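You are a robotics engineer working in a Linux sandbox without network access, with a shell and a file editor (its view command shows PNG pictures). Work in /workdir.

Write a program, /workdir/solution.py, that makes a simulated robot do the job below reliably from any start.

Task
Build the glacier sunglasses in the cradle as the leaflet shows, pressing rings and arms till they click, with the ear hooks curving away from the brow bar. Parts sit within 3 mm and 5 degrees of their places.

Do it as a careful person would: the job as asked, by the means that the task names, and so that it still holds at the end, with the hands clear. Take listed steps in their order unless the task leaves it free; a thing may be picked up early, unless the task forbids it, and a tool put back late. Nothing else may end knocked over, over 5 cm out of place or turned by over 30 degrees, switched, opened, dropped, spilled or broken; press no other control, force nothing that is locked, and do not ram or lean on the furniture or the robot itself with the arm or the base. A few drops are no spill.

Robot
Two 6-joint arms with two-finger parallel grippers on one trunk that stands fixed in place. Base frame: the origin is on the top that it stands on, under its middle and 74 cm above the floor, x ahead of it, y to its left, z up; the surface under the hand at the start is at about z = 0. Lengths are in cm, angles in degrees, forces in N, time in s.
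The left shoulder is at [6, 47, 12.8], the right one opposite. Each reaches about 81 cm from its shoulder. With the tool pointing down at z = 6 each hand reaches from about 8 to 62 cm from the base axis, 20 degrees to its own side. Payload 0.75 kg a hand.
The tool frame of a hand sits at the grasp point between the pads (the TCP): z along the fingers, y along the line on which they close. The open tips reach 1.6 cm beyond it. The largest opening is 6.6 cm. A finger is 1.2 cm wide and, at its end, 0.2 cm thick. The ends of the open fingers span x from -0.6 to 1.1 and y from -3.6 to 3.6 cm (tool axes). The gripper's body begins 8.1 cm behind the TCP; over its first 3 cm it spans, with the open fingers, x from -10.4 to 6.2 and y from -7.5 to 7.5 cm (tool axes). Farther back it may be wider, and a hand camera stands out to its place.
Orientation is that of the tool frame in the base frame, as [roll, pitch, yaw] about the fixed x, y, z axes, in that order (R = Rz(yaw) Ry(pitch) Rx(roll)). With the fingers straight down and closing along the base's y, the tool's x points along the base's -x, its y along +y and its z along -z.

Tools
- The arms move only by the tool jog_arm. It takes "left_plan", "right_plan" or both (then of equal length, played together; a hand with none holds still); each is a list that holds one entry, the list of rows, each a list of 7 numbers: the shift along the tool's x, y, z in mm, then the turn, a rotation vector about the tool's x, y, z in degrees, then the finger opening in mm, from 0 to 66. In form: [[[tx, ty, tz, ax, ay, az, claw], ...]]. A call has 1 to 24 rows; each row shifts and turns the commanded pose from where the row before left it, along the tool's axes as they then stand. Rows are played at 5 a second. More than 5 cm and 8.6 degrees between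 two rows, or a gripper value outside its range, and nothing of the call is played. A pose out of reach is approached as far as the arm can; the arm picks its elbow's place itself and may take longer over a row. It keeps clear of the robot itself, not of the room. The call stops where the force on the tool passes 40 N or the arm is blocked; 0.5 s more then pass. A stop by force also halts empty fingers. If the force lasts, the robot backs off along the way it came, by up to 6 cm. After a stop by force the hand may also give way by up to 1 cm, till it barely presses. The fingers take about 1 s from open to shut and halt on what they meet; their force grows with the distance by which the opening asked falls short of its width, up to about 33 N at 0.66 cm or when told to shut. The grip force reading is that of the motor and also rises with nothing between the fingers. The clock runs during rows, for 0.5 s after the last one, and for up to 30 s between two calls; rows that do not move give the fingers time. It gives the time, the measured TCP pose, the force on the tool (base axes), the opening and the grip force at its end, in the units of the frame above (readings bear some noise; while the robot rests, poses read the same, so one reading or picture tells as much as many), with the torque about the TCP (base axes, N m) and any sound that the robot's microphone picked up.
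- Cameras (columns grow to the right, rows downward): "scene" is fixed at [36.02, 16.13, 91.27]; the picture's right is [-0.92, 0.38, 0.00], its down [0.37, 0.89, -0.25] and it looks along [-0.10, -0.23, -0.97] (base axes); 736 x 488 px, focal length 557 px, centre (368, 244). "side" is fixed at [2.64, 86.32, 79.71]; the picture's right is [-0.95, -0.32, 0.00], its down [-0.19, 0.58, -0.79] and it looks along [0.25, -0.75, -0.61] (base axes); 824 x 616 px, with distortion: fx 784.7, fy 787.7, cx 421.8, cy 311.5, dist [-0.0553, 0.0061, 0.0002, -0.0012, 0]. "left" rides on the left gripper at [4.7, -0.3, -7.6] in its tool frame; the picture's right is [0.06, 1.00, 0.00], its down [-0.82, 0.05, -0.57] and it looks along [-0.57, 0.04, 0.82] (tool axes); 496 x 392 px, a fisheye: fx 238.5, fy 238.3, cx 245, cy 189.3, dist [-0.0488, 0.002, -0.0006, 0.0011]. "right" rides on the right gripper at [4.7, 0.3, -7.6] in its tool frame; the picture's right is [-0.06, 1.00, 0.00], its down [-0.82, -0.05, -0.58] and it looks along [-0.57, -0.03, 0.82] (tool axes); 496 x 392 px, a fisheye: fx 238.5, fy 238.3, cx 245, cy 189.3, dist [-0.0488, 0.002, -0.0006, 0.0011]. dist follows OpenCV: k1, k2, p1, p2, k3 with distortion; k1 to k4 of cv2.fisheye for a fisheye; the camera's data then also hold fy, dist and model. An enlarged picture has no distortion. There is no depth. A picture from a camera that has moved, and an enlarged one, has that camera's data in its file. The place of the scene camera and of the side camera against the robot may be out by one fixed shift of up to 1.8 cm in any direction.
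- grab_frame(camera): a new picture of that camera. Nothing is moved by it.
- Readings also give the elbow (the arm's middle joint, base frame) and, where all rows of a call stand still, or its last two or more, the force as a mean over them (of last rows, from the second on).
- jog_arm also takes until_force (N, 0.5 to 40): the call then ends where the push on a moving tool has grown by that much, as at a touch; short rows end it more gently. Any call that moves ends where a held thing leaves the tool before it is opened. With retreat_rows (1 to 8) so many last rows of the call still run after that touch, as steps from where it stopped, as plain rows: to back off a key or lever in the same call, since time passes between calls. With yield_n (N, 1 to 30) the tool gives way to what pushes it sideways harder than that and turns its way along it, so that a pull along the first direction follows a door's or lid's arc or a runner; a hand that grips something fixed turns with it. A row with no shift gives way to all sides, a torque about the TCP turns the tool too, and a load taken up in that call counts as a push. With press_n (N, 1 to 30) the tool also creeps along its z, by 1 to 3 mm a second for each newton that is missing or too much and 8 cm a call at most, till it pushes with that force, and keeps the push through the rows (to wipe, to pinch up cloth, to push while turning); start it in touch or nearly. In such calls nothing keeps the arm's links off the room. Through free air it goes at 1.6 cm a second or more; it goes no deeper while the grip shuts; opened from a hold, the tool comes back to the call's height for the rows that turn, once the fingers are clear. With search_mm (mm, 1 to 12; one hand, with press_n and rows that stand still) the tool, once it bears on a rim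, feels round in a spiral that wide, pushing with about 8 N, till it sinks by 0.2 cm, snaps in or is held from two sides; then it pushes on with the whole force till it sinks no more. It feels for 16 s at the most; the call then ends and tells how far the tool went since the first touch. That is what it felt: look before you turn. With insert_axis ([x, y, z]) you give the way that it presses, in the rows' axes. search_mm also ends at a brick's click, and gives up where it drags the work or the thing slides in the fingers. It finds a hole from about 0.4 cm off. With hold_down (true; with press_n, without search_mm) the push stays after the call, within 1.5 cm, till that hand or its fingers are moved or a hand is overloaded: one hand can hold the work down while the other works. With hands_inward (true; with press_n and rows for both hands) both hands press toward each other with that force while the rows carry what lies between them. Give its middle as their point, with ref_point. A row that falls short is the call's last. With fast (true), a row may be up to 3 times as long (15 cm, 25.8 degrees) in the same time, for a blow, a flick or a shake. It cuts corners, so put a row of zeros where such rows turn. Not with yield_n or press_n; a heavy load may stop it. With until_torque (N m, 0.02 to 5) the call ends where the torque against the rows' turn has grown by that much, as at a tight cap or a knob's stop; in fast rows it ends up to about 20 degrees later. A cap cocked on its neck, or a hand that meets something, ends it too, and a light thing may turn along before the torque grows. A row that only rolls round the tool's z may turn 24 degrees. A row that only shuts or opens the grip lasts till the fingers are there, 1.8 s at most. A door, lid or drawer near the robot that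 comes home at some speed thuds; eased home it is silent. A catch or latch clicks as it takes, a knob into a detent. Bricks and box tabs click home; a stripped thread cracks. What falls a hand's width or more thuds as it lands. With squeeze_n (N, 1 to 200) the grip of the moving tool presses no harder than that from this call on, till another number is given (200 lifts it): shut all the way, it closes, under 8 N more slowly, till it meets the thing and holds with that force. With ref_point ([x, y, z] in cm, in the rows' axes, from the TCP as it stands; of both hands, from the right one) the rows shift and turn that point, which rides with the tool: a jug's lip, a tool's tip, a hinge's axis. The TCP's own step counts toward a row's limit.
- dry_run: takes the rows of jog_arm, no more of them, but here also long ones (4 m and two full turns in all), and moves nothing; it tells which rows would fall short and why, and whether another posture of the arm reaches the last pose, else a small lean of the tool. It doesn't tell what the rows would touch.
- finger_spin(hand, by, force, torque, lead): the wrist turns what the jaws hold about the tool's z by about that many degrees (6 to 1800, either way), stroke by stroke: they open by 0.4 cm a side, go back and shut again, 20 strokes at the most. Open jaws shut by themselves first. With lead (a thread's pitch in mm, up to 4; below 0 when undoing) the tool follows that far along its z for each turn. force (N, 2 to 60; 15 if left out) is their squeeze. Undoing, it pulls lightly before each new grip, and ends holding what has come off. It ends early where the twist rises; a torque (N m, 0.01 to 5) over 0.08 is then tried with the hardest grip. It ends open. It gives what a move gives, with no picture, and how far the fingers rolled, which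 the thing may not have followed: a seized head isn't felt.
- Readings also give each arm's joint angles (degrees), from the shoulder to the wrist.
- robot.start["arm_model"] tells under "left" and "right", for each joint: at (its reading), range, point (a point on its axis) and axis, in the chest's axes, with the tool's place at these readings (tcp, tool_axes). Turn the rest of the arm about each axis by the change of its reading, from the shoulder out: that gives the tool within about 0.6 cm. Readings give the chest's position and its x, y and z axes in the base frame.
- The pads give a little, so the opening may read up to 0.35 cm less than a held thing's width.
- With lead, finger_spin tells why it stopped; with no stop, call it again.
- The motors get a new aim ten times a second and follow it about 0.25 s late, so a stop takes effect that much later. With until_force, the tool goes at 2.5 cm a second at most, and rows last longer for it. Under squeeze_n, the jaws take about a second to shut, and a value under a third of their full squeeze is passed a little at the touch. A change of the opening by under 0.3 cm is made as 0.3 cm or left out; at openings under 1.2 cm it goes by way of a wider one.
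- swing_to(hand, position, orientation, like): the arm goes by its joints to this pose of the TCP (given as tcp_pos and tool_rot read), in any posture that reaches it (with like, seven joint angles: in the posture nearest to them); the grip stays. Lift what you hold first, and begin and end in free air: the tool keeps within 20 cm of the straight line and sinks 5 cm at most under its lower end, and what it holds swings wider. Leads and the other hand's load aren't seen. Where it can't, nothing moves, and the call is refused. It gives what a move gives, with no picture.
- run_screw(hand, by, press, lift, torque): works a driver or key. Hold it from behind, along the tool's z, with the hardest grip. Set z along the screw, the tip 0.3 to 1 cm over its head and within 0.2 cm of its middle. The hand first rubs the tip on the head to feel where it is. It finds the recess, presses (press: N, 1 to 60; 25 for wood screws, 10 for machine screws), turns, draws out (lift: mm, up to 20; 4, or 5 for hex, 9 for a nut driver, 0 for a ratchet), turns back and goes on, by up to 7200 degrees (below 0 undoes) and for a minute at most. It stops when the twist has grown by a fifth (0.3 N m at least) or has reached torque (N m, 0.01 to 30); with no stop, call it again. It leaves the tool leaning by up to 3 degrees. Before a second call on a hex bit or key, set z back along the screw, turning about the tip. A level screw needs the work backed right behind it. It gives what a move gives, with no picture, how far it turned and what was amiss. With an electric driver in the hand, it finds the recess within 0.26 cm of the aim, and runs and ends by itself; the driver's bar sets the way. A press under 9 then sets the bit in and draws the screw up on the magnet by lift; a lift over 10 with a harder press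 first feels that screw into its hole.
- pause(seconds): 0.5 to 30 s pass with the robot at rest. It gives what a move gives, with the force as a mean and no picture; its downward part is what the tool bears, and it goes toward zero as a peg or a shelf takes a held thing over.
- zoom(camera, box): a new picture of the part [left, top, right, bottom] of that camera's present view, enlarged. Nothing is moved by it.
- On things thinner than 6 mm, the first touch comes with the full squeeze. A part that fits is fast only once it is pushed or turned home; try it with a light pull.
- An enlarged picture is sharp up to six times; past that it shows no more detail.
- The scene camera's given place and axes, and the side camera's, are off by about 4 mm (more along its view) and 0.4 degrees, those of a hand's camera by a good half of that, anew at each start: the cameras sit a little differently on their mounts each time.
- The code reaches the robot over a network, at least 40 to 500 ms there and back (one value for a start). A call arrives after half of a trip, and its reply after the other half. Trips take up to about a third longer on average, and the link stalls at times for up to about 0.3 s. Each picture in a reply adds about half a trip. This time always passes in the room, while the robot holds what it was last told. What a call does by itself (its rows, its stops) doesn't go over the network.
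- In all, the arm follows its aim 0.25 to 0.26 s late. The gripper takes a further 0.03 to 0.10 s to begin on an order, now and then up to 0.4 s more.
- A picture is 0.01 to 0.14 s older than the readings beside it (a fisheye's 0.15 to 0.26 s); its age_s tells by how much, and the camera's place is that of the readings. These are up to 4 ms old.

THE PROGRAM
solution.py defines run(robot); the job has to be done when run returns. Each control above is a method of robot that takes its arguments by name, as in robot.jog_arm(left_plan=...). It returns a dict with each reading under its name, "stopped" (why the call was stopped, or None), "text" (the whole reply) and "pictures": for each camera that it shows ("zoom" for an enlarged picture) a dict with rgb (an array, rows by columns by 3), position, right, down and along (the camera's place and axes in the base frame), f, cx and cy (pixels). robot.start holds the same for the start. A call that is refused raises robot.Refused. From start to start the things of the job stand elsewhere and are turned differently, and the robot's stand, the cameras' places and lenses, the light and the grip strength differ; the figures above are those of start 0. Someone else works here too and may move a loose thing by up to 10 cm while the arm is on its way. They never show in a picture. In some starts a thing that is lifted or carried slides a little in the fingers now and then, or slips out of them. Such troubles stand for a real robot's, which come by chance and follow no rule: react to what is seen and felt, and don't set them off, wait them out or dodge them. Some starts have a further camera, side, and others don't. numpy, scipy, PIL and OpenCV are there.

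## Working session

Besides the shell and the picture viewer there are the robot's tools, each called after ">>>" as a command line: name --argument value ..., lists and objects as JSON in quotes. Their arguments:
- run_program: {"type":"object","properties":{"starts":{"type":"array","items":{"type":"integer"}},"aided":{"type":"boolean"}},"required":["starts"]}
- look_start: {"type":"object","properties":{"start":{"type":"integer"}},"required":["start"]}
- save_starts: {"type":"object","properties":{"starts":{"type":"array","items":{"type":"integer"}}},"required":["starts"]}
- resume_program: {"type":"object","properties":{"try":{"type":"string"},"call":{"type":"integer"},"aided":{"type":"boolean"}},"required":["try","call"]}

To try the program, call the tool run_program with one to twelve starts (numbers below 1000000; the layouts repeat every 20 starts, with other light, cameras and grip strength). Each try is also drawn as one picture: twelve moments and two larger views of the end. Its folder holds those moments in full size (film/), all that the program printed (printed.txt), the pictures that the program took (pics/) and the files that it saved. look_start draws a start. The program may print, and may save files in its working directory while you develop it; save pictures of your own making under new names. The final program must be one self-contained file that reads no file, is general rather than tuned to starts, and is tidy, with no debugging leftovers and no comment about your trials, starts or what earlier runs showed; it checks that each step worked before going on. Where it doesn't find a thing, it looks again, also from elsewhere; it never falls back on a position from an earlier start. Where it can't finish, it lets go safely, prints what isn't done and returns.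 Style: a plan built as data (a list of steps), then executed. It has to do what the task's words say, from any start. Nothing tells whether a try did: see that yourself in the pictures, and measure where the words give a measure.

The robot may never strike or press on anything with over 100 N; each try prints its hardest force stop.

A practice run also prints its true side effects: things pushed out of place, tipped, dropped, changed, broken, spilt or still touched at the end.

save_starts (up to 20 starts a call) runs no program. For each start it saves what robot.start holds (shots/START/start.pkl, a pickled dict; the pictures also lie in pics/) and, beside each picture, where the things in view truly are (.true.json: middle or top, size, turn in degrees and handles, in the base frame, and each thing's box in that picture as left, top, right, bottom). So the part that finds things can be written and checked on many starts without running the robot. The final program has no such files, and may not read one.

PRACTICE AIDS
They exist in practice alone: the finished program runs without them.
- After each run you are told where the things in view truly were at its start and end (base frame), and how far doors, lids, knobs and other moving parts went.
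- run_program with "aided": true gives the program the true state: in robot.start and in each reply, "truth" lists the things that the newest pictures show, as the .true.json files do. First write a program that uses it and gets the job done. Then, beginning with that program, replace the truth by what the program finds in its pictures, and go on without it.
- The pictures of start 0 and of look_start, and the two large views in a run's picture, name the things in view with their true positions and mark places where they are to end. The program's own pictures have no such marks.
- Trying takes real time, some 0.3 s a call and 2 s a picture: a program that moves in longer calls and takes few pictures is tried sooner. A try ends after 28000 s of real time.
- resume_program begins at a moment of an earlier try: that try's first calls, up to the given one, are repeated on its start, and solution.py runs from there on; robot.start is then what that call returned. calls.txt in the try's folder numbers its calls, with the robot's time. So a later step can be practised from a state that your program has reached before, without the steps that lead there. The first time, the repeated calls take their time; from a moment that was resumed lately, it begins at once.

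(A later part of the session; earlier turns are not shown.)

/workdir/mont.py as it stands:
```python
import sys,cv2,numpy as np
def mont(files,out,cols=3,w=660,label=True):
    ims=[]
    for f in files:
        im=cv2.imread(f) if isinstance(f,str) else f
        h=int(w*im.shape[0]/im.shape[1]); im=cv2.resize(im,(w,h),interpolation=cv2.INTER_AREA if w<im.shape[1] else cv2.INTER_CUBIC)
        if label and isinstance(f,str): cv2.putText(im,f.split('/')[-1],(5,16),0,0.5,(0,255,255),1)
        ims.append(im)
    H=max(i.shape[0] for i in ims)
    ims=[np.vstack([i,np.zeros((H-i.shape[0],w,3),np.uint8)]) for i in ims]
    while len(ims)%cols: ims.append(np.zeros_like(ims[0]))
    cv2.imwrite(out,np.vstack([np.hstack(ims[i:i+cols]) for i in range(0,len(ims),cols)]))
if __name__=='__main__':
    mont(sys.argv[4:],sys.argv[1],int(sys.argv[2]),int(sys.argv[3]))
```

```bash
cd /workdir && cat src/j_*.py
```

```text
# ---------------------------------------------------------------------------
# Handling a part: taking it, bringing it over a seat, and the ways of making it fast
# ---------------------------------------------------------------------------

HARDEST = 34    # N with which a part is pressed at the most
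PADS = pose((0, 0, 1.2))    # where the pads bear, in the tool's frame


def behold(scene, hands, part, focus=None, radius=None):
    """Look at a part, which may have shifted a little; it has to be there."""
    part.loosen(0.05, 1)
    seen = scene.look(hands, part.middle if focus is None else focus, radius or span(part))
    if not seen.sees(part):
        raise Trouble(f'the {part.name} is not where it was')
    return seen


def gauge(scene, hands, part):
    """Look at a part that has been let go; where its turn matters, fit it again finely and with an open mind."""
    shots = behold(scene, hands, part).shots
    if YAW_WEIGHT[part.name]:
        part.loosen(0.05, 4, afresh=True)
        fit(shots, scene.bodies(), [part], spacing=4)


def disturb(scene, part):
    """Allow for a touch having moved a part, what it rests on, and the board."""
    part.loosen(0.1, 2, afresh=True)
    for host in part.lineage()[1:]:
        if host in scene.stock:
            host.loosen(0.05, 0.5)
    scene.jolt()


def come_round(scene, hand, part, grasp, seat=None):
    """Bring the open fingers round a part as it lies, or round where it would be in a seat."""
    def target(distance):
        return backed((part.T if seat is None else seat.at()) @ grasp.pose, distance)

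    set_opening(hand, grasp.wide)
    travel(scene, hand, target(BACK_OFF))
    behold(scene, [hand], part)
    back = -target(0)[:3, 2]
    if lack(hand, target(BACK_OFF), back=back)[0] > grasp.spare / 4:
        settle(hand, target(BACK_OFF - 1), grasp.spare / 5, 1.0, back=back)
    set_opening(hand, grasp.opening)
    settle(hand, target(1.5), 0.15, 0.4, back=back)
    behold(scene, [hand], part)
    settle(hand, shifted(target(0), 0.25 * Z), 0.07, 0.15, back=back)
    if lack(hand, shifted(target(0), 0.25 * Z), back=back)[0] > 0.2:
        raise Trouble(f'the fingers do not come round the {part.name}')
    advance(hand, -Z, hand.tool.T[2, 3] - target(0)[2, 3] + (0.4 if grasp.feel else -0.04))
    ease(hand)


def grip(scene, hand, part, grasp):
    come_round(scene, hand, part, grasp)
    set_opening(hand, 0, squeeze_n=grasp.squeeze)
    scene.rest()
    if not -0.25 < hand.width - grasp.width < 0.2:
        set_opening(hand, grasp.opening)
        raise Trouble(f'the fingers did not close on the {part.name}')
    pads, pivot = hand.tool.T @ PADS, grasp.pose @ PADS
    askew = untwist(inv(pads) @ part.T @ pivot) * grasp.freedom
    part.put(pads @ twist(askew) @ inv(pivot), hand.tool, pivot, grasp.freedom)
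    part.loosen(0.1, 2.5, afresh=True)
    hand.held, hand.held_width = part, hand.width
    for other in scene.parts:
        if wedged(other, part) and not scene.holder(other):
            other.put(other.T, part)
    scene.jolt()


def withdraw(scene, hand, part):
    """Open the fingers that are on a part, and draw them away."""
    set_opening(hand, hand.width + (0.5 if hand.width > 3 else 1.4))
    disturb(scene, part)
    draw(hand, 1, -hand.tool.T[:3, 2])
    spread(scene, hand)
    draw(hand, BACK_OFF - 2, -hand.tool.T[:3, 2], 1.0)


def let_go(scene, hand):
    part, hand.held = hand.held, None
    withdraw(scene, hand, part)


def pass_on(scene, hand, meeting):
    part = hand.held
    travel(scene, hand, meeting.pose @ inv(part.local))
    behold(scene, [hand], part)
    grip(scene, hand.partner, part, meeting.grasp)
    let_go(scene, hand)
    behold(scene, [hand.partner], part)


def set_aside(scene, hand):
    """Put what the hand holds on the bare table, however it is held."""
    part = hand.held
    for spot, yaw in itertools.product(LAY_DOWN, (0, 30, -30, 60, -60, 90, -90)):
        T = pose((*spot, 0), turn(Z, yaw) @ hand.tool.T[:3, :3])
        T = shifted(T, (3 - apply(T @ part.local, part.shape.corners)[:, 2].min()) * Z)
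        q = hand.joints(T)
        if np.isfinite(hand.chain.strain(q)) and find_way(scene, hand, q):
            travel(scene, hand, T)
            break
    advance(hand, -Z, hand.tool.T[2, 3], 0.6)
    ease(hand)
    part.put(part.T)
    let_go(scene, hand)


def watchers(scene, hand, focus):
    """The hand and, if it can get a view of the focus from another side, its partner."""
    T = vantage(scene, hand.partner, focus, unit(focus - hand.camera.T[:3, 3]))
    if T is None or find_way(scene, hand.partner, hand.partner.joints(T)) is None:
        return [hand]
    travel(scene, hand.partner, T)
    set_opening(hand.partner, WIDEST)
    return scene.hands


def misplacement(part, seat):
    """How far a part's foot is beside a seat's axis and above the seat, and the angle by which it is off."""
    d = part.T[:3, 3] - seat.at()[:3, 3]
    angles = np.degrees(untwist(inv(seat.at()) @ part.T)[3:]) * (1, 1, YAW_WEIGHT[part.name])
    return np.linalg.norm(np.cross(d, seat.up)), d @ seat.up, np.linalg.norm(angles)


def line_up(scene, hand, seat):
    """Bring the held part just over the mouth of a seat. Gives the hands that watch it."""
    part = hand.held

    def hover(height, within, level):
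        settle(hand, seat.at(seat.mouth + height) @ inv(part.local), within, level, part.local[:3, 3], seat.up)
        return behold(scene, hands, part, seat.at(seat.mouth + height / 2)[:3, 3], min(span(part), 3) + height)

    travel(scene, hand, seat.at(seat.mouth + 2.5) @ inv(part.local))
    behold(scene, [hand], part)
    hands = watchers(scene, hand, seat.at(seat.mouth + 0.3)[:3, 3]) if seat.mouth else [hand]
    hover(1.5, 0.2, 0.4)
    for allowed in (0.05, 0.05, 0.06, 0.07, 0.08) if seat.mouth else (0.5, 0.5, 1.0):
        seen = hover(0.35, 0.8 * allowed, 0.15)
        if seat.host is not scene.board and not seen.sees(seat.host, 0.4, 10):
            raise Trouble(f'the {seat.host.name} is not where it was')
        aside, _, angle = misplacement(part, seat)
        if aside < allowed and angle < 0.5 + 15 * allowed:
            return hands
    raise Trouble(f'the {part.name} does not come into line')


def press(hand, way, clicks):
    """Press harder and harder till there have been more clicks, or the force is spent. Tells whether there have."""
    start = hand.tool.T[:3, 3]
    for _ in range(20):
        if hand.clicks > clicks or hand.push > HARDEST or (hand.tool.T[:3, 3] - start) @ way > 1.2:
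            break
        nudge(hand, shifted(hand.tool.T, 0.25 * way), 0.08)
    ease(hand)
    return hand.clicks > clicks


def lay(scene, hand, seat):
    """Set the held part down in a seat, or let it fall the last bit where the fingers can't follow."""
    part, clicks = hand.held, hand.clicks
    advance(hand, -seat.up, misplacement(part, seat)[1] - seat.drop)
    ease(hand)
    aside, above, _ = misplacement(part, seat)
    if above > max(seat.drop + 0.3, seat.mouth - 0.6) or seat.drop > seat.mouth and aside > 0.09:
        raise Trouble(f'the {part.name} does not go straight down')
    part.put(seat.at() @ twist(untwist(inv(seat.at()) @ part.T) * (0.5, 0.5, 0, 0, 0, 1)), seat.host)
    part.fast = hand.clicks > clicks
    let_go(scene, hand)


def plug(scene, hand, seat):
    """Press the held part into its socket till it clicks."""
    part, clicks = hand.held, hand.clicks
    advance(hand, -seat.up, misplacement(part, seat)[1] + 0.4)
    if misplacement(part, seat)[1] > seat.mouth - 0.2 or not press(hand, -seat.up, clicks):
        raise Trouble(f'the {part.name} did not click')
    part.put(seat.at(), seat.host, pose(), (0.3, 0.3, 0.3, 0.2, 0.2, 0.05))
    part.fast = True
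    let_go(scene, hand)


def slide(scene, hand, seat):
    """Thread the held part on and lead it all the way down."""
    part, moving = hand.held, True
    post(scene, hand.partner)
    while moving and misplacement(part, seat)[1] > 1.0:
        above = misplacement(part, seat)[1]
        track = seat.at() @ inv(part.local) if above < seat.mouth - 1 else None
        moving = advance(hand, -seat.up, min(2.0, above - 0.8), 0.6, TOUCH + 1, track)
        behold(scene, [hand], part)
    lay(scene, hand, seat)


def tamp(scene, part):
    """Press a ring that lies in its rim with two fingertips, till it clicks."""
    def tips(yaw, lean):
        return part.T @ pose((0, 0, 0.5), tool_axes(yaw, lean)) @ pose((-0.07, 0, -FINGERTIP))

    def awkwardness(hand, yaw, lean):
        q = hand.joints(backed(tips(yaw, lean), 1.5))
        if np.isinf(hand.chain.strain(q)) or scene.clearance(hand.outline_at(q, 4.5)) < 0.4:
            return np.inf
        distance, angle = gap(hand.tool.T, tips(yaw, lean))
        return hand.chain.strain(q) + lean / 5 + distance / 20 + angle / 100

    hand, *how = min(itertools.product(scene.hands, ALL_ROUND, (0, 10)), key=lambda way: awkwardness(*way))
    if gap(hand.tool.T, tips(*how))[0] > 6:
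        post(scene, hand.partner)
    set_opening(hand, 4.5)
    travel(scene, hand, backed(tips(*how), 2.5))
    settle(hand, backed(tips(*how), 1.5), 0.2, 0.4)
    behold(scene, [hand], part)
    clicks = hand.clicks
    settle(hand, shifted(tips(*how), 0.3 * Z), 0.07, 0.2)
    part.fast = press(hand, -Z, clicks)
    disturb(scene, part)
    draw(hand, 2, Z, 1.0)
    behold(scene, [hand], part)
    if not part.fast:
        raise Trouble(f'the {part.name} did not click')


def true_up(scene, part, seat):
    """Close the fingers round a seat and open them again, which rights a part that sits awry in it."""
    aside, grasps = unit((part.T - seat.at())[:3, 3] * (1, 1, 0)), GRASPS[part.name]
    if part.name == 'lens':
        grasps = [replace(grasp, cost=10 * (aside @ seat.at()[:3, :3] @ grasp.pose[:3, 0]) ** 2)
                  for grasp in LENS_SWEEPS]
    takes = Planner(scene, part).takes(seat.at(), itertools.product(scene.hands, grasps))
    if not takes:
        raise Trouble(f'no hand gets at the {part.name}')
    hand, grasp = min(takes, key=takes.get)
    post(scene, hand.partner)
    come_round(scene, hand, part, grasp, seat)
    set_opening(hand, 0 if grasp.flat else grasp.width + 0.05, squeeze_n=10.0)
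    part.put(seat.at(), seat.host)
    withdraw(scene, hand, part)
    gauge(scene, watchers(scene, hand, part.middle), part)


def wedged(part, other, within=0.05):
    """Whether a part is a lens whose edge is caught in a socket of the other, the frame."""
    return ((part.name, other.name) == ('lens', 'frame') and abs(apply(inv(other.T), part.middle)[1]) > RIM_Y + 2
            and separation(part.shape, part.T, other.shape, other.T, 1.0) < within)


def pull_out(scene, lens, frame):
    """Take a wedged lens in one hand and pull it free, while the other holds the frame where it lies."""
    def room(one, other):
        A, B = lens.T @ one.pose, frame.T @ other.pose
        return min(apart(jaws(A, one.width), jaws(T, WIDEST)) for T in (B, backed(B)))

    takes = [Planner(scene, part).takes(part.T) for part in (lens, frame)]
    pairs = sorted(itertools.product(*takes), key=lambda pair: takes[0][pair[0]] + takes[1][pair[1]])
    for (hand, one), (helper, other) in pairs:
        if hand is not helper and room(one, other) > 0.7:
            break
    else:
        raise Trouble('the hands can not take the wedged lens and the frame together')
    sockets = apply(frame.T, [(SOCKET_X, s * SOCKET_Y, 0) for s in BOTH])
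    host, away = frame.parent, unit(min(lens.middle - sockets, key=np.linalg.norm) * (1, 1, 0))
    post(scene, helper)
    grip(scene, hand, lens, replace(one, squeeze=33.0))
    try:
        grip(scene, helper, frame, other)
        for _ in range(20):
            nudge(hand, shifted(hand.tool.T, 0.3 * away + 0.1 * Z), 0.1)
            scene.jolt()
            behold(scene, scene.hands, frame)
            if not wedged(lens, frame, 0.5):
                return
        raise Trouble('the lens does not come out of the socket')
    finally:
        if helper.held:
            frame.put(frame.T, host)
            let_go(scene, helper)
        if wedged(lens, frame):
            lens.put(lens.T, frame)
            let_go(scene, hand)
```

```bash
cd /workdir && cat src/k_*.py; cat tail_dev.py tail_log.py; cat dev.py
```

```text
# ---------------------------------------------------------------------------
# The plan, in the leaflet's order, and its execution
# ---------------------------------------------------------------------------

TRIES = 8                   # setbacks in one step after which the job is given up
NEAR, SQUARE = 0.24, 4.7    # cm and degrees within which a part counts as being in its place


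@dataclass(frozen=True)
class Step:
    """A part of some kind goes to a place on what an earlier step built."""
    name: str
    kind: str
    onto: str
    place: tuple
    mouth: float             # cm above its place at which it begins to enter
    enter: object            # how the hand that holds it brings it in
    drop: float = 0.0        # cm above its place at which it is let go, as the fingers can't follow
    mend: float = 0.0        # cm from its place within which it is righted where it lies
    clicks: bool = False     # it is done only once it has clicked
    fasten: object = None    # what makes it click once it lies there


def pair(kind, onto, place, *how, **more):
    x, y, z = place
    return [Step(f'{side} {kind}', kind, onto.format(side=side), (x, s * y, z), *how, **more)
            for side, s in (('left', 1), ('right', -1))]


PLAN = [
    Step('frame', 'frame', 'cradle', (0, 0, MAT_TOP), 0.6, lay),
    *pair('lens', 'frame', (0, RIM_Y, LIP_TOP), 0.7, lay, drop=0.82, mend=0.9),
    *pair('ring', 'frame', (0, RIM_Y, 0.4), 0.25, lay, drop=0.15, clicks=True, fasten=tamp),
    *pair('arm', 'frame', (SOCKET_X, SOCKET_Y, SOCKET_TOP - TENON), TENON, plug, clicks=True),
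    *pair('shield', '{side} arm', (0, 0, TENON), ARM_LENGTH - TENON, slide),
    *pair('hook', '{side} arm', (0, 0, ARM_LENGTH - HOOK_DEPTH), HOOK_DEPTH, lay, mend=NEAR),
]


class Job:
    def __init__(self, robot):
        self.scene = Scene(robot, [step.kind for step in PLAN])
        self.parts = {'cradle': self.scene.cradle}   # the part that each step uses
        self.failed = []                             # grasps that have not worked
        self.setbacks = Counter()                    # how often each step has gone wrong
        self.surveyed = False

    def survey(self):
        """Find the board; parts that have a stand are first looked for on it."""
        scene = self.scene
        scene.parts = [scene.cradle]
        for kind, stands in STANDS.items():
            for part, (at, _) in zip([part for part in scene.stock if part.name == kind], stands):
                part.put(pose(at))
                part.loosen(0.05, 1, afresh=True)
                scene.parts.append(part)
        find_board(scene)
        for hand in scene.hands:
            post(scene, hand)
            calibrate(scene, hand)
            scene.look([hand])
        self.surveyed = True

    def seats(self, step):
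        return [Seat(self.parts[step.onto], pose(step.place, turn(Z, yaw)), step.mouth, step.drop)
                for yaw in SAME[step.kind]]

    def nearest_seat(self, step):
        return min(self.seats(step), key=lambda seat: gap(self.parts[step.name].T, seat.at())[1])

    def in_place(self, step):
        part = self.parts.get(step.name)
        if part not in self.scene.parts or self.scene.holder(part):
            return False
        aside, above, angle = misplacement(part, self.nearest_seat(step))
        proud = 0.15 if step.fasten and not part.fast else 0.0
        return part.fast or np.hypot(aside, above - proud) < NEAR and angle < SQUARE

    def done(self, step):
        return self.in_place(step) and (self.parts[step.name].fast or not step.clicks)

    def find_again(self, step):
        """Look closely for a step's part, first where it was last known to be or would have fallen."""
        part, seat = self.parts[step.name], self.nearest_seat(step)
        over_seat = misplacement(part, seat)[0] < 1.5
        search(self.scene, part, [seat.at(), part.T] if over_seat else [fallen(part)])
        if misplacement(part, self.nearest_seat(step))[0] < 1.5:
            part.put(part.T, seat.host)

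    def next_step(self):
        """Find what has gone missing or seems out of place, and give the first step that is not done."""
        scene = self.scene
        if not any(hand.held for hand in scene.hands):
            for part in scene.stock:
                if part not in self.parts.values() and (part not in scene.parts or part.missed > 1):
                    search(scene, part, [part.T] if part in scene.parts else [])
        for step in PLAN:
            part = self.parts.get(step.name)
            if part and not scene.holder(part) and not part.fast and (part.missed > 1 or not self.in_place(step)):
                self.empty_hands()
                self.find_again(step)
            if not self.done(step):
                return step
        return None

    def choose(self, step):
        """The spare part of the step's kind that is the easiest to bring."""
        spare = [part for part in self.scene.stock if part.name == step.kind and part not in self.parts.values()]
        goals = dict.fromkeys(self.seats(step), 0.0)
        return min(spare, key=lambda part: len(spare) > 1 and Planner(self.scene, part).first_leg(goals).cost)

    def carry(self, part, goals, enter):
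        """Take a part to one of the goals, with halts on the way if need be, and bring it in."""
        scene = self.scene
        for _ in range(6):
            holder = scene.holder(part)
            leg = Planner(scene, part, self.failed).first_leg(goals, holder)
            if leg.hand is None:
                self.empty_hands()
                raise Trouble(f'no grasp brings the {part.name} to its place')
            post(scene, leg.hand.partner)
            if holder is None:
                self.failed.append(leg.grasp)
                grip(scene, leg.hand, part, leg.grasp)
                draw(leg.hand, LIFT[part.name])
                extricate(scene, leg.hand)
                behold(scene, [leg.hand], part)
                self.failed.pop()
            if isinstance(leg.end, Meeting):
                pass_on(scene, leg.hand, leg.end)
                continue
            hands = line_up(scene, leg.hand, leg.end)
            (enter if leg.end in goals else lay)(scene, leg.hand, leg.end)
            gauge(scene, hands, part)
            if leg.end in goals:
                return
        raise Trouble(f'the {part.name} does not get to its place')

    def do(self, step):
        if step.name not in self.parts:
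            self.parts[step.name] = self.choose(step)
        scene, part, seat = self.scene, self.parts[step.name], self.nearest_seat(step)
        aside, above, angle = misplacement(part, seat)
        if wedged(part, seat.host):
            pull_out(scene, part, seat.host)
        if np.hypot(aside, above) < step.mend and angle < 45 and not scene.holder(part):
            true_up(scene, part, seat)
        elif not (self.in_place(step) and step.fasten and self.setbacks[step.name] % 2):
            self.carry(part, dict.fromkeys(self.seats(step), 0.0), step.enter)
        if self.in_place(step) and step.fasten and not part.fast:
            step.fasten(scene, part)
        if not self.done(step):
            raise Trouble(f'the {part.name} is not in its place')

    def empty_hands(self):
        for hand in self.scene.hands:
            if hand.held:
                set_aside(self.scene, hand)

    def recover(self):
        """After a setback: note what has been lost, and get the hands clear."""
        scene = self.scene
        scene.rest()
        for hand in scene.hands:
            part = hand.held
            if part and hand.width < hand.held_width - 0.25:
                hand.held = None
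                if part.parent is hand.tool:
                    part.put(part.T)
                    scene.forget(part)
            extricate(scene, hand)
            if hand.held is None:
                spread(scene, hand)
            elif part.missed:
                set_aside(scene, hand)

    def inspect(self):
        """Look the whole work over from two sides, and leave the hands clear of it."""
        views_of(self.scene, apply(self.parts['frame'].T, (0, 0, 6)), 7)
        for hand in self.scene.hands:
            post(self.scene, hand)

    def finish(self):
        """Let go of whatever is held, and take the hands away."""
        self.recover()
        self.empty_hands()
        for hand in self.scene.hands:
            post(self.scene, hand)


def run(robot):
    job = Job(robot)
    name, troubled, inspected = 'survey', False, False
    while job.setbacks[name] < TRIES:
        try:
            if troubled:
                job.recover()
            if not job.surveyed:
                job.survey()
            troubled, step = False, job.next_step()
            if step:
                name, inspected = step.name, False
                job.do(step)
            elif inspected:
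                break
            else:
                name, inspected = 'inspection', True
                job.inspect()
        except (Trouble, robot.Refused) as trouble:
            print(f'{name}: {trouble}')
            job.setbacks[name] += 1
            troubled = True
    try:
        job.finish()
    except (Trouble, robot.Refused) as trouble:
        print(f'The hands could not be taken away: {trouble}')
    left = [step.name for step in PLAN if not job.done(step)]
    print(f'Not done: {", ".join(left)}.' if left else 'The sunglasses are built.')
# ---- development harness (never part of the final program) ----
import pickle,os,io,time,traceback
np.set_printoptions(precision=2,suppress=True,linewidth=160)
class Recorder:
    def __init__(s,robot): s.r=robot; s.start=robot.start; s.Refused=robot.Refused; s.n=0; s.forces=[]; s.t=robot.start.get('t',0); s.f=open('replies.pkl','wb'); pickle.dump(robot.start,s.f)
    def __getattr__(s,name):
        def call(**kw):
            r=getattr(s.r,name)(**kw); s.n+=1; s.t=r.get('t',s.t); s.last=r; s.truth=r.get('truth',s.__dict__.get('truth'))
            if name=='jog_arm': s.forces.append({h:r[h+'_ft_force'][2] for h in('left','right')})
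            slim=dict(r,pictures={k:{a:b for a,b in p.items() if a!='rgb'} for k,p in r.get('pictures',{}).items()})
            pickle.dump((name,kw,slim),s.f); s.f.flush(); return r
        return call
class Saver(pickle.Pickler):
    def persistent_id(s,o):
        if isinstance(o,Shape): return ('shape',[k for k,v in SHAPES.items() if v is o][0])
        if type(o).__name__ in('Recorder','Replay'): return ('robot',)
        if isinstance(o,type) and globals().get(o.__name__) is o and o.__name__ in MINE: return ('class',o.__name__)
        if callable(o) and getattr(o,'__globals__',None) is globals(): return ('class',o.__name__)
MINE=('Body','Hand','Scene','Chain','Grasp','Step','Job','Seat','Shot','Meeting','Leg','Fit')
def dump_state(o,path):
    with open(path,'wb') as f: Saver(f).dump(o)
def load_state(path,robot):
    u=type('U',(pickle.Unpickler,),dict(persistent_load=lambda s,i:SHAPES[i[1]] if i[0]=='shape' else robot if i[0]=='robot' else globals()[i[1]]))
    return upgrade(u(open(path,'rb')).load())
def overlay(shot,F=None,k=1,bodies=None):
    im=np.ascontiguousarray(shot.rgb[:,:,::-1]).astype(np.uint8)
    im=cv2.resize(im,None,fx=k,fy=k,interpolation=cv2.INTER_CUBIC) if k!=1 else im
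    pt=lambda a:(int(((a[0]+.5)*k-.5)*16),int(((a[1]+.5)*k-.5)*16))
    if F:
        for s,b,sm,uv,miss,floor in F.detail:
            if s is shot:
                for a,m,fl in zip(uv,miss,floor):
                    cv2.circle(im,pt(a),20,(0,255,0) if abs(m)<2.5*fl else (255,0,255) if abs(m)<500 else (0,0,255),-1,cv2.LINE_AA,4)
    for b in bodies or []:
        V=inv(shot.camera.T)@b.T; e=b.shape.outline(inv(V)[:3,3])
        for i,j,_ in e:
            Q=apply(V,np.linspace(b.shape.corners[i],b.shape.corners[j],8))
            if (Q[:,2]>.3).all(): cv2.polylines(im,[np.clip([pt(a) for a in shot.project(Q)],-1e6,1e6).astype(np.int32)],False,(255,255,0),1,cv2.LINE_AA,4)
    return im
def tw(T):
    d=untwist(T); return '[%.2f %.2f %.2f | %.1f %.1f %.1f]'%(*d[:3],*np.degrees(d[3:]))
LOG=[None]
def say(*a):
    if LOG[0] is None: LOG[0]=open('dev.txt','w')
    print(*a,file=LOG[0],flush=True)
_study=Scene.study
def study(self,shots):
    before=[h.tool.T for h,_ in shots]; t=time.process_time(); F=_study(self,shots); n=self.robot.n
    os.makedirs('fits',exist_ok=True)
    for k,(h,s) in enumerate(shots): cv2.imwrite(f'fits/{n:04d}_{k}.jpg',overlay(s,F),[1,88])
    seen={id(h):(h,b) for (h,_),b in zip(shots,before)}
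    say(f'  look@{n} t={self.robot.t:.0f} {time.process_time()-t:.1f}s',*[h.side[0]+tw(inv(b)@h.tool.T) for h,b in seen.values()],' '.join(f'{b.name[:2]}{F.found.get(b,0)}/{k}' for b,k in F.sought.items() if k>9))
    self.last=[(s.rgb.astype(np.uint8),s.f,s.centre,s.fisheye,s.camera.T) for _,s in shots]; return F
Scene.study=study

NAMES={'glacier frame':'frame','dark lens':'lens','lens ring':'ring','temple arm':'arm','side shield':'shield','ear hook':'hook'}
def true_of(robot,part):
    tr=robot.__dict__.get('truth') or []; c=[t for t in tr if t['name']=='frame cradle']
    if c: robot.origin=np.array([*c[0]['centre'][:2],0]); robot.yaw=c[0]['yaw']+90
    o=robot.__dict__.get('origin'); L=[t for t in tr if NAMES.get(t['name'])==part.name]
    if o is None or not L: return ''
    R=turn(Z,-robot.yaw); t=min(L,key=lambda t:np.linalg.norm(R@(t['centre']-o)-part.middle))
    c=R@(t['centre']-o); f=lambda v:' '.join('%.1f'%x for x in v)
    return f"TRUE {f(c)} yaw {t['yaw']+90-robot.yaw:.0f} tilt {t.get('tilt')} ERR {f(part.middle-c)}"

def upgrade(job):
    sc=job.scene
    if not hasattr(sc,'cradle'):
        sc.cradle=Body('cradle',SHAPES['cradle'],freedom=np.array([1,1,0.02,0.02,0.02,1])); sc.cradle.loosen(.1,.5); sc.parts.insert(0,sc.cradle); job.parts['cradle']=sc.cradle; job.setbacks=Counter()
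        f=job.parts.get('frame')
        if f and f.parent is sc.board: f.parent=sc.cradle
    return job
# ---- logging + resume (dev only) ----
def _wrap(name,pre=None,post_=None,owner=None):
    G=globals(); f=getattr(owner,name) if owner else G[name]
    def g(*a,**k):
        if pre: say(f'{name}@{ROB[0].n}',pre(*a,**k))
        r=f(*a,**k)
        if post_: say(f' ={name}@{ROB[0].n}',post_(r,*a,**k))
        return r
    g.__name__=name
    setattr(owner,name,g) if owner else G.__setitem__(name,g)
ROB=[None]; JOB=[None]
def _g(g): return '%sw%.1f/%.0f'%('nip' if g.feel else '',g.width,angle_between(g.pose[:3,2],-Z))
def _off(part,seat): return tw(inv(seat.at())@part.T)
def _F(hand): return 'F%.0f w%.2f c%d'%(hand.push,hand.width,hand.clicks)
_wrap('first_leg',None,lambda r,s,goals,holder=None:'NONE' if r.hand is None else f'{s.part.name} {r.cost:.1f} {r.hand.side} {_g(r.grasp)} '+('goal' if r.end in goals else 'meet '+_g(r.end.grasp) if isinstance(r.end,Meeting) else 'halt '+tw(r.end.at())),Planner)
_wrap('grip',lambda sc,h,p,g:f'{p.name} {tw(p.T)}',lambda r,sc,h,p,g:f'{tw(inv(g.pose)@inv(p.local))} {_F(h)}')
_wrap('behold',None,lambda r,sc,hs,p,*a:f'{p.name} {tw(inv(PADS)@p.local@p.pivot if sc.holder(p) else p.local)} {true_of(sc.robot,p)}')
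_wrap('line_up',None,lambda r,sc,h,s:f'{len(r)} {_off(h.held,s)}')
_wrap('gauge',None,lambda r,sc,hs,p:f'{p.name} {tw(p.local)} {true_of(sc.robot,p)}')
_wrap('true_up',lambda sc,p,s:p.name)
_wrap('pull_out',lambda *a:'',lambda *a:'')
_wrap('calibrate',None,lambda r,sc,h:str(h.camera.local[:3,3]))
_wrap('press',None,lambda r,h,w,c:f'{r} {_F(h)} peak {ROB[0].peak(h):.0f}')
_wrap('advance',None,lambda r,h,w,d,*a,**k:f'{w[2]:.1f} {d:.2f} {r} {_F(h)}')
_wrap('examine',lambda sc,p,f,*a:f'{p.name} {f}',lambda r,sc,p,f,*a:f'{r} {tw(p.T)} {true_of(sc.robot,p)}')
_wrap('search',lambda sc,p,*a:f'{p.name} missed {p.missed}')
_wrap('let_go',lambda sc,h,*a:h.side+' '+_F(h))
_ease=ease
def ease(hand):
    _ease(hand)
    if hand.held: say(' =ease',tw(hand.held.T),_F(hand))
_wrap('set_aside',lambda sc,h,*a:h.side)
_wrap('pass_on',lambda sc,h,m:h.side)
_wrap('inspect',lambda s:'',lambda r,s:''.join(f'\nFINAL {k} {tw(p.local)} {true_of(ROB[0],p)}' for k,p in s.parts.items() if k!='cradle'),Job)
Recorder.peak=lambda s,h:max(f[h.side] for f in s.forces[-4:])
_fit=fit
def fit(shots,bodies,free,**kw):
    F=_fit(shots,bodies,free,**kw)
    if len(free)==1 and free[0].shape is not None and shots[0].screens:
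        p=free[0]; say('    cand',tw(p.T),F.found.get(p),F.sought.get(p))
    return F
_print=print
def print(*a,**k):
    _print(*a,**k)
    if 'file' not in k:
        say('PRINT',ROB[0].n,*a); dump_state(JOB[0],f'trouble_{ROB[0].n}.pkl')
        if QUIT and any(q in str(a) for q in QUIT): raise SystemExit
_travel=travel
def travel(scene,hand,T):
    JOB[0].goal=(hand.side,T); _travel(scene,hand,T)
_do=Job.do
def do(self,step):
    r=ROB[0]; dump_state(self,f'state_{r.n}.pkl'); say(f'#### {step.name} @{r.n} t={r.t:.0f}')
    if step.name==STOP or r.t>TMAX: raise SystemExit
    HOOK(self,step); _do(self,step)
    say('DONE',step.name,tw(self.parts[step.name].local),true_of(r,self.parts[step.name]))
Job.do=do
_init=Job.__init__
def init(self,robot):
    JOB[0]=self
    if robot.t>1 and RESUME:
        self.__dict__.update(load_state('/workdir/runs/'+RESUME,robot).__dict__); robot.n=int(re.findall(r'\d+',RESUME)[-1])
    else: _init(self,robot)
    PLAN[:]=[s for s in PLAN if not any(k in s.name for k in SKIP)]
Job.__init__=init
_run=run
def run(robot):
    robot=ROB[0]=Recorder(robot)
    try: _run(robot)
    except SystemExit: pass
    except Exception: print(traceback.format_exc())
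RESUME=None; SKIP=(); STOP=None; QUIT=(); TMAX=4200; HOOK=lambda job,step:None
import glob,os,pickle
exec(''.join(open(f).read()+'\n' for f in sorted(glob.glob('/workdir/src/[a-z]_*.py'))))
from mont import mont
def load(run):
    L=pickle.load(open(f'runs/{run}/log.pkl','rb'))
    return L,[e for e in L if 'png' in e]
def img(e): return cv2.imdecode(e['png'],1)
def pic(e): return dict(e['pic'],rgb=img(e)[:,:,::-1])
def campose(p): return pose(p['position'],nearest_rotation(np.array([p['right'],p['down'],p['along']]).T))
def eul(r): return Rotation.from_euler('xyz',r,degrees=True).as_matrix()
def rd(r,h): return pose(r[h+'_tcp_pos'],eul(r[h+'_tool_rot']))
def overlay(shot,F=None,k=1,bodies=None):
    im=np.ascontiguousarray(shot.rgb[:,:,::-1]).astype(np.uint8)
    im=cv2.resize(im,None,fx=k,fy=k,interpolation=cv2.INTER_CUBIC) if k!=1 else im
    pt=lambda a:(int(((a[0]+.5)*k-.5)*16),int(((a[1]+.5)*k-.5)*16))
    if F:
        for s,b,sm,uv,miss,floor in F.detail:
            if s is shot:
                uv=shot.pixels(apply(b.T,sm['P']))
                for a,m,fl,n in zip(uv,miss,floor,sm['normal']):
                    cv2.circle(im,pt(a),20,(0,255,0) if abs(m)<2.5*fl else (255,0,255) if abs(m)<500 else (0,0,255),-1,cv2.LINE_AA,4)
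    for b in bodies or []:
        V=inv(shot.camera.T)@b.T; e=b.shape.outline(inv(V)[:3,3])
        for i,j,_ in e:
            Q=apply(V,np.linspace(b.shape.corners[i],b.shape.corners[j],8))
            if (Q[:,2]>.3).all(): cv2.polylines(im,[np.clip([pt(a) for a in shot.project(Q)],-1e6,1e6).astype(np.int32)],False,(255,255,0),1,cv2.LINE_AA,4)
    return im
np.set_printoptions(precision=3,suppress=True,linewidth=160)
def replies(run):
    f=open(f'/workdir/runs/{run}/replies.pkl','rb'); out=[]
    try:
        while True: out.append(pickle.load(f))
    except EOFError: return out
class Replay: pass
def state(path):
    u=type('U',(pickle.Unpickler,),dict(persistent_load=lambda s,i:SHAPES[i[1]] if i[0]=='shape' else None if i[0]=='robot' else globals()[i[1]]))
    return upgrade(u(open('/workdir/runs/'+path,'rb')).load())
def tw(T):
    d=untwist(T); return '[%.2f %.2f %.2f | %.1f %.1f %.1f]'%(*d[:3],*np.degrees(d[3:]))
def nearest(scene,hand,q,width=None):
    out=[]
    ol=hand.outline_at(q,hand.width if width is None else width); nm=['f+','f-','palm','fore']
    if hand.held: ol.append((hand.held.shape,hand.true_pose(q)@hand.held.local)); nm.append('held')
    for b in scene.fixtures+scene.parts+hand.partner.bodies:
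        if b is hand.held: continue
        for n,(s,T) in zip(nm,ol): out.append((round(separation(s,T,b.shape,b.T,5),2),n,b.name))
    return sorted(out)[:3]
def pictures(run):
    """call number -> picture (with rgb), for zoom calls and grab_frame calls"""
    R=replies(run); fs=sorted(f for f in glob.glob(f'runs/{run}/pics/*.png') if not os.path.basename(f).startswith('000'))
    fs.sort(key=lambda f:int(os.path.basename(f).split('_')[0]))
    ns=[n for n in range(1,len(R)) if R[n][0] in('zoom','grab_frame')]
    return R,dict(zip(ns,fs))
def picture(R,F,n):
    p=list(R[n][2]['pictures'].values())[0]; return dict(p,rgb=cv2.imread(F[n])[:,:,::-1])

def upgrade(job):
    sc=job.scene
    if not hasattr(sc,'cradle'):
        sc.cradle=Body('cradle',SHAPES['cradle'],freedom=np.array([1,1,0.02,0.02,0.02,1])); sc.cradle.loosen(.1,.5); sc.parts.insert(0,sc.cradle); job.parts['cradle']=sc.cradle; job.setbacks=Counter()
        f=job.parts.get('frame')
        if f and f.parent is sc.board: f.parent=sc.cradle
    return job
```

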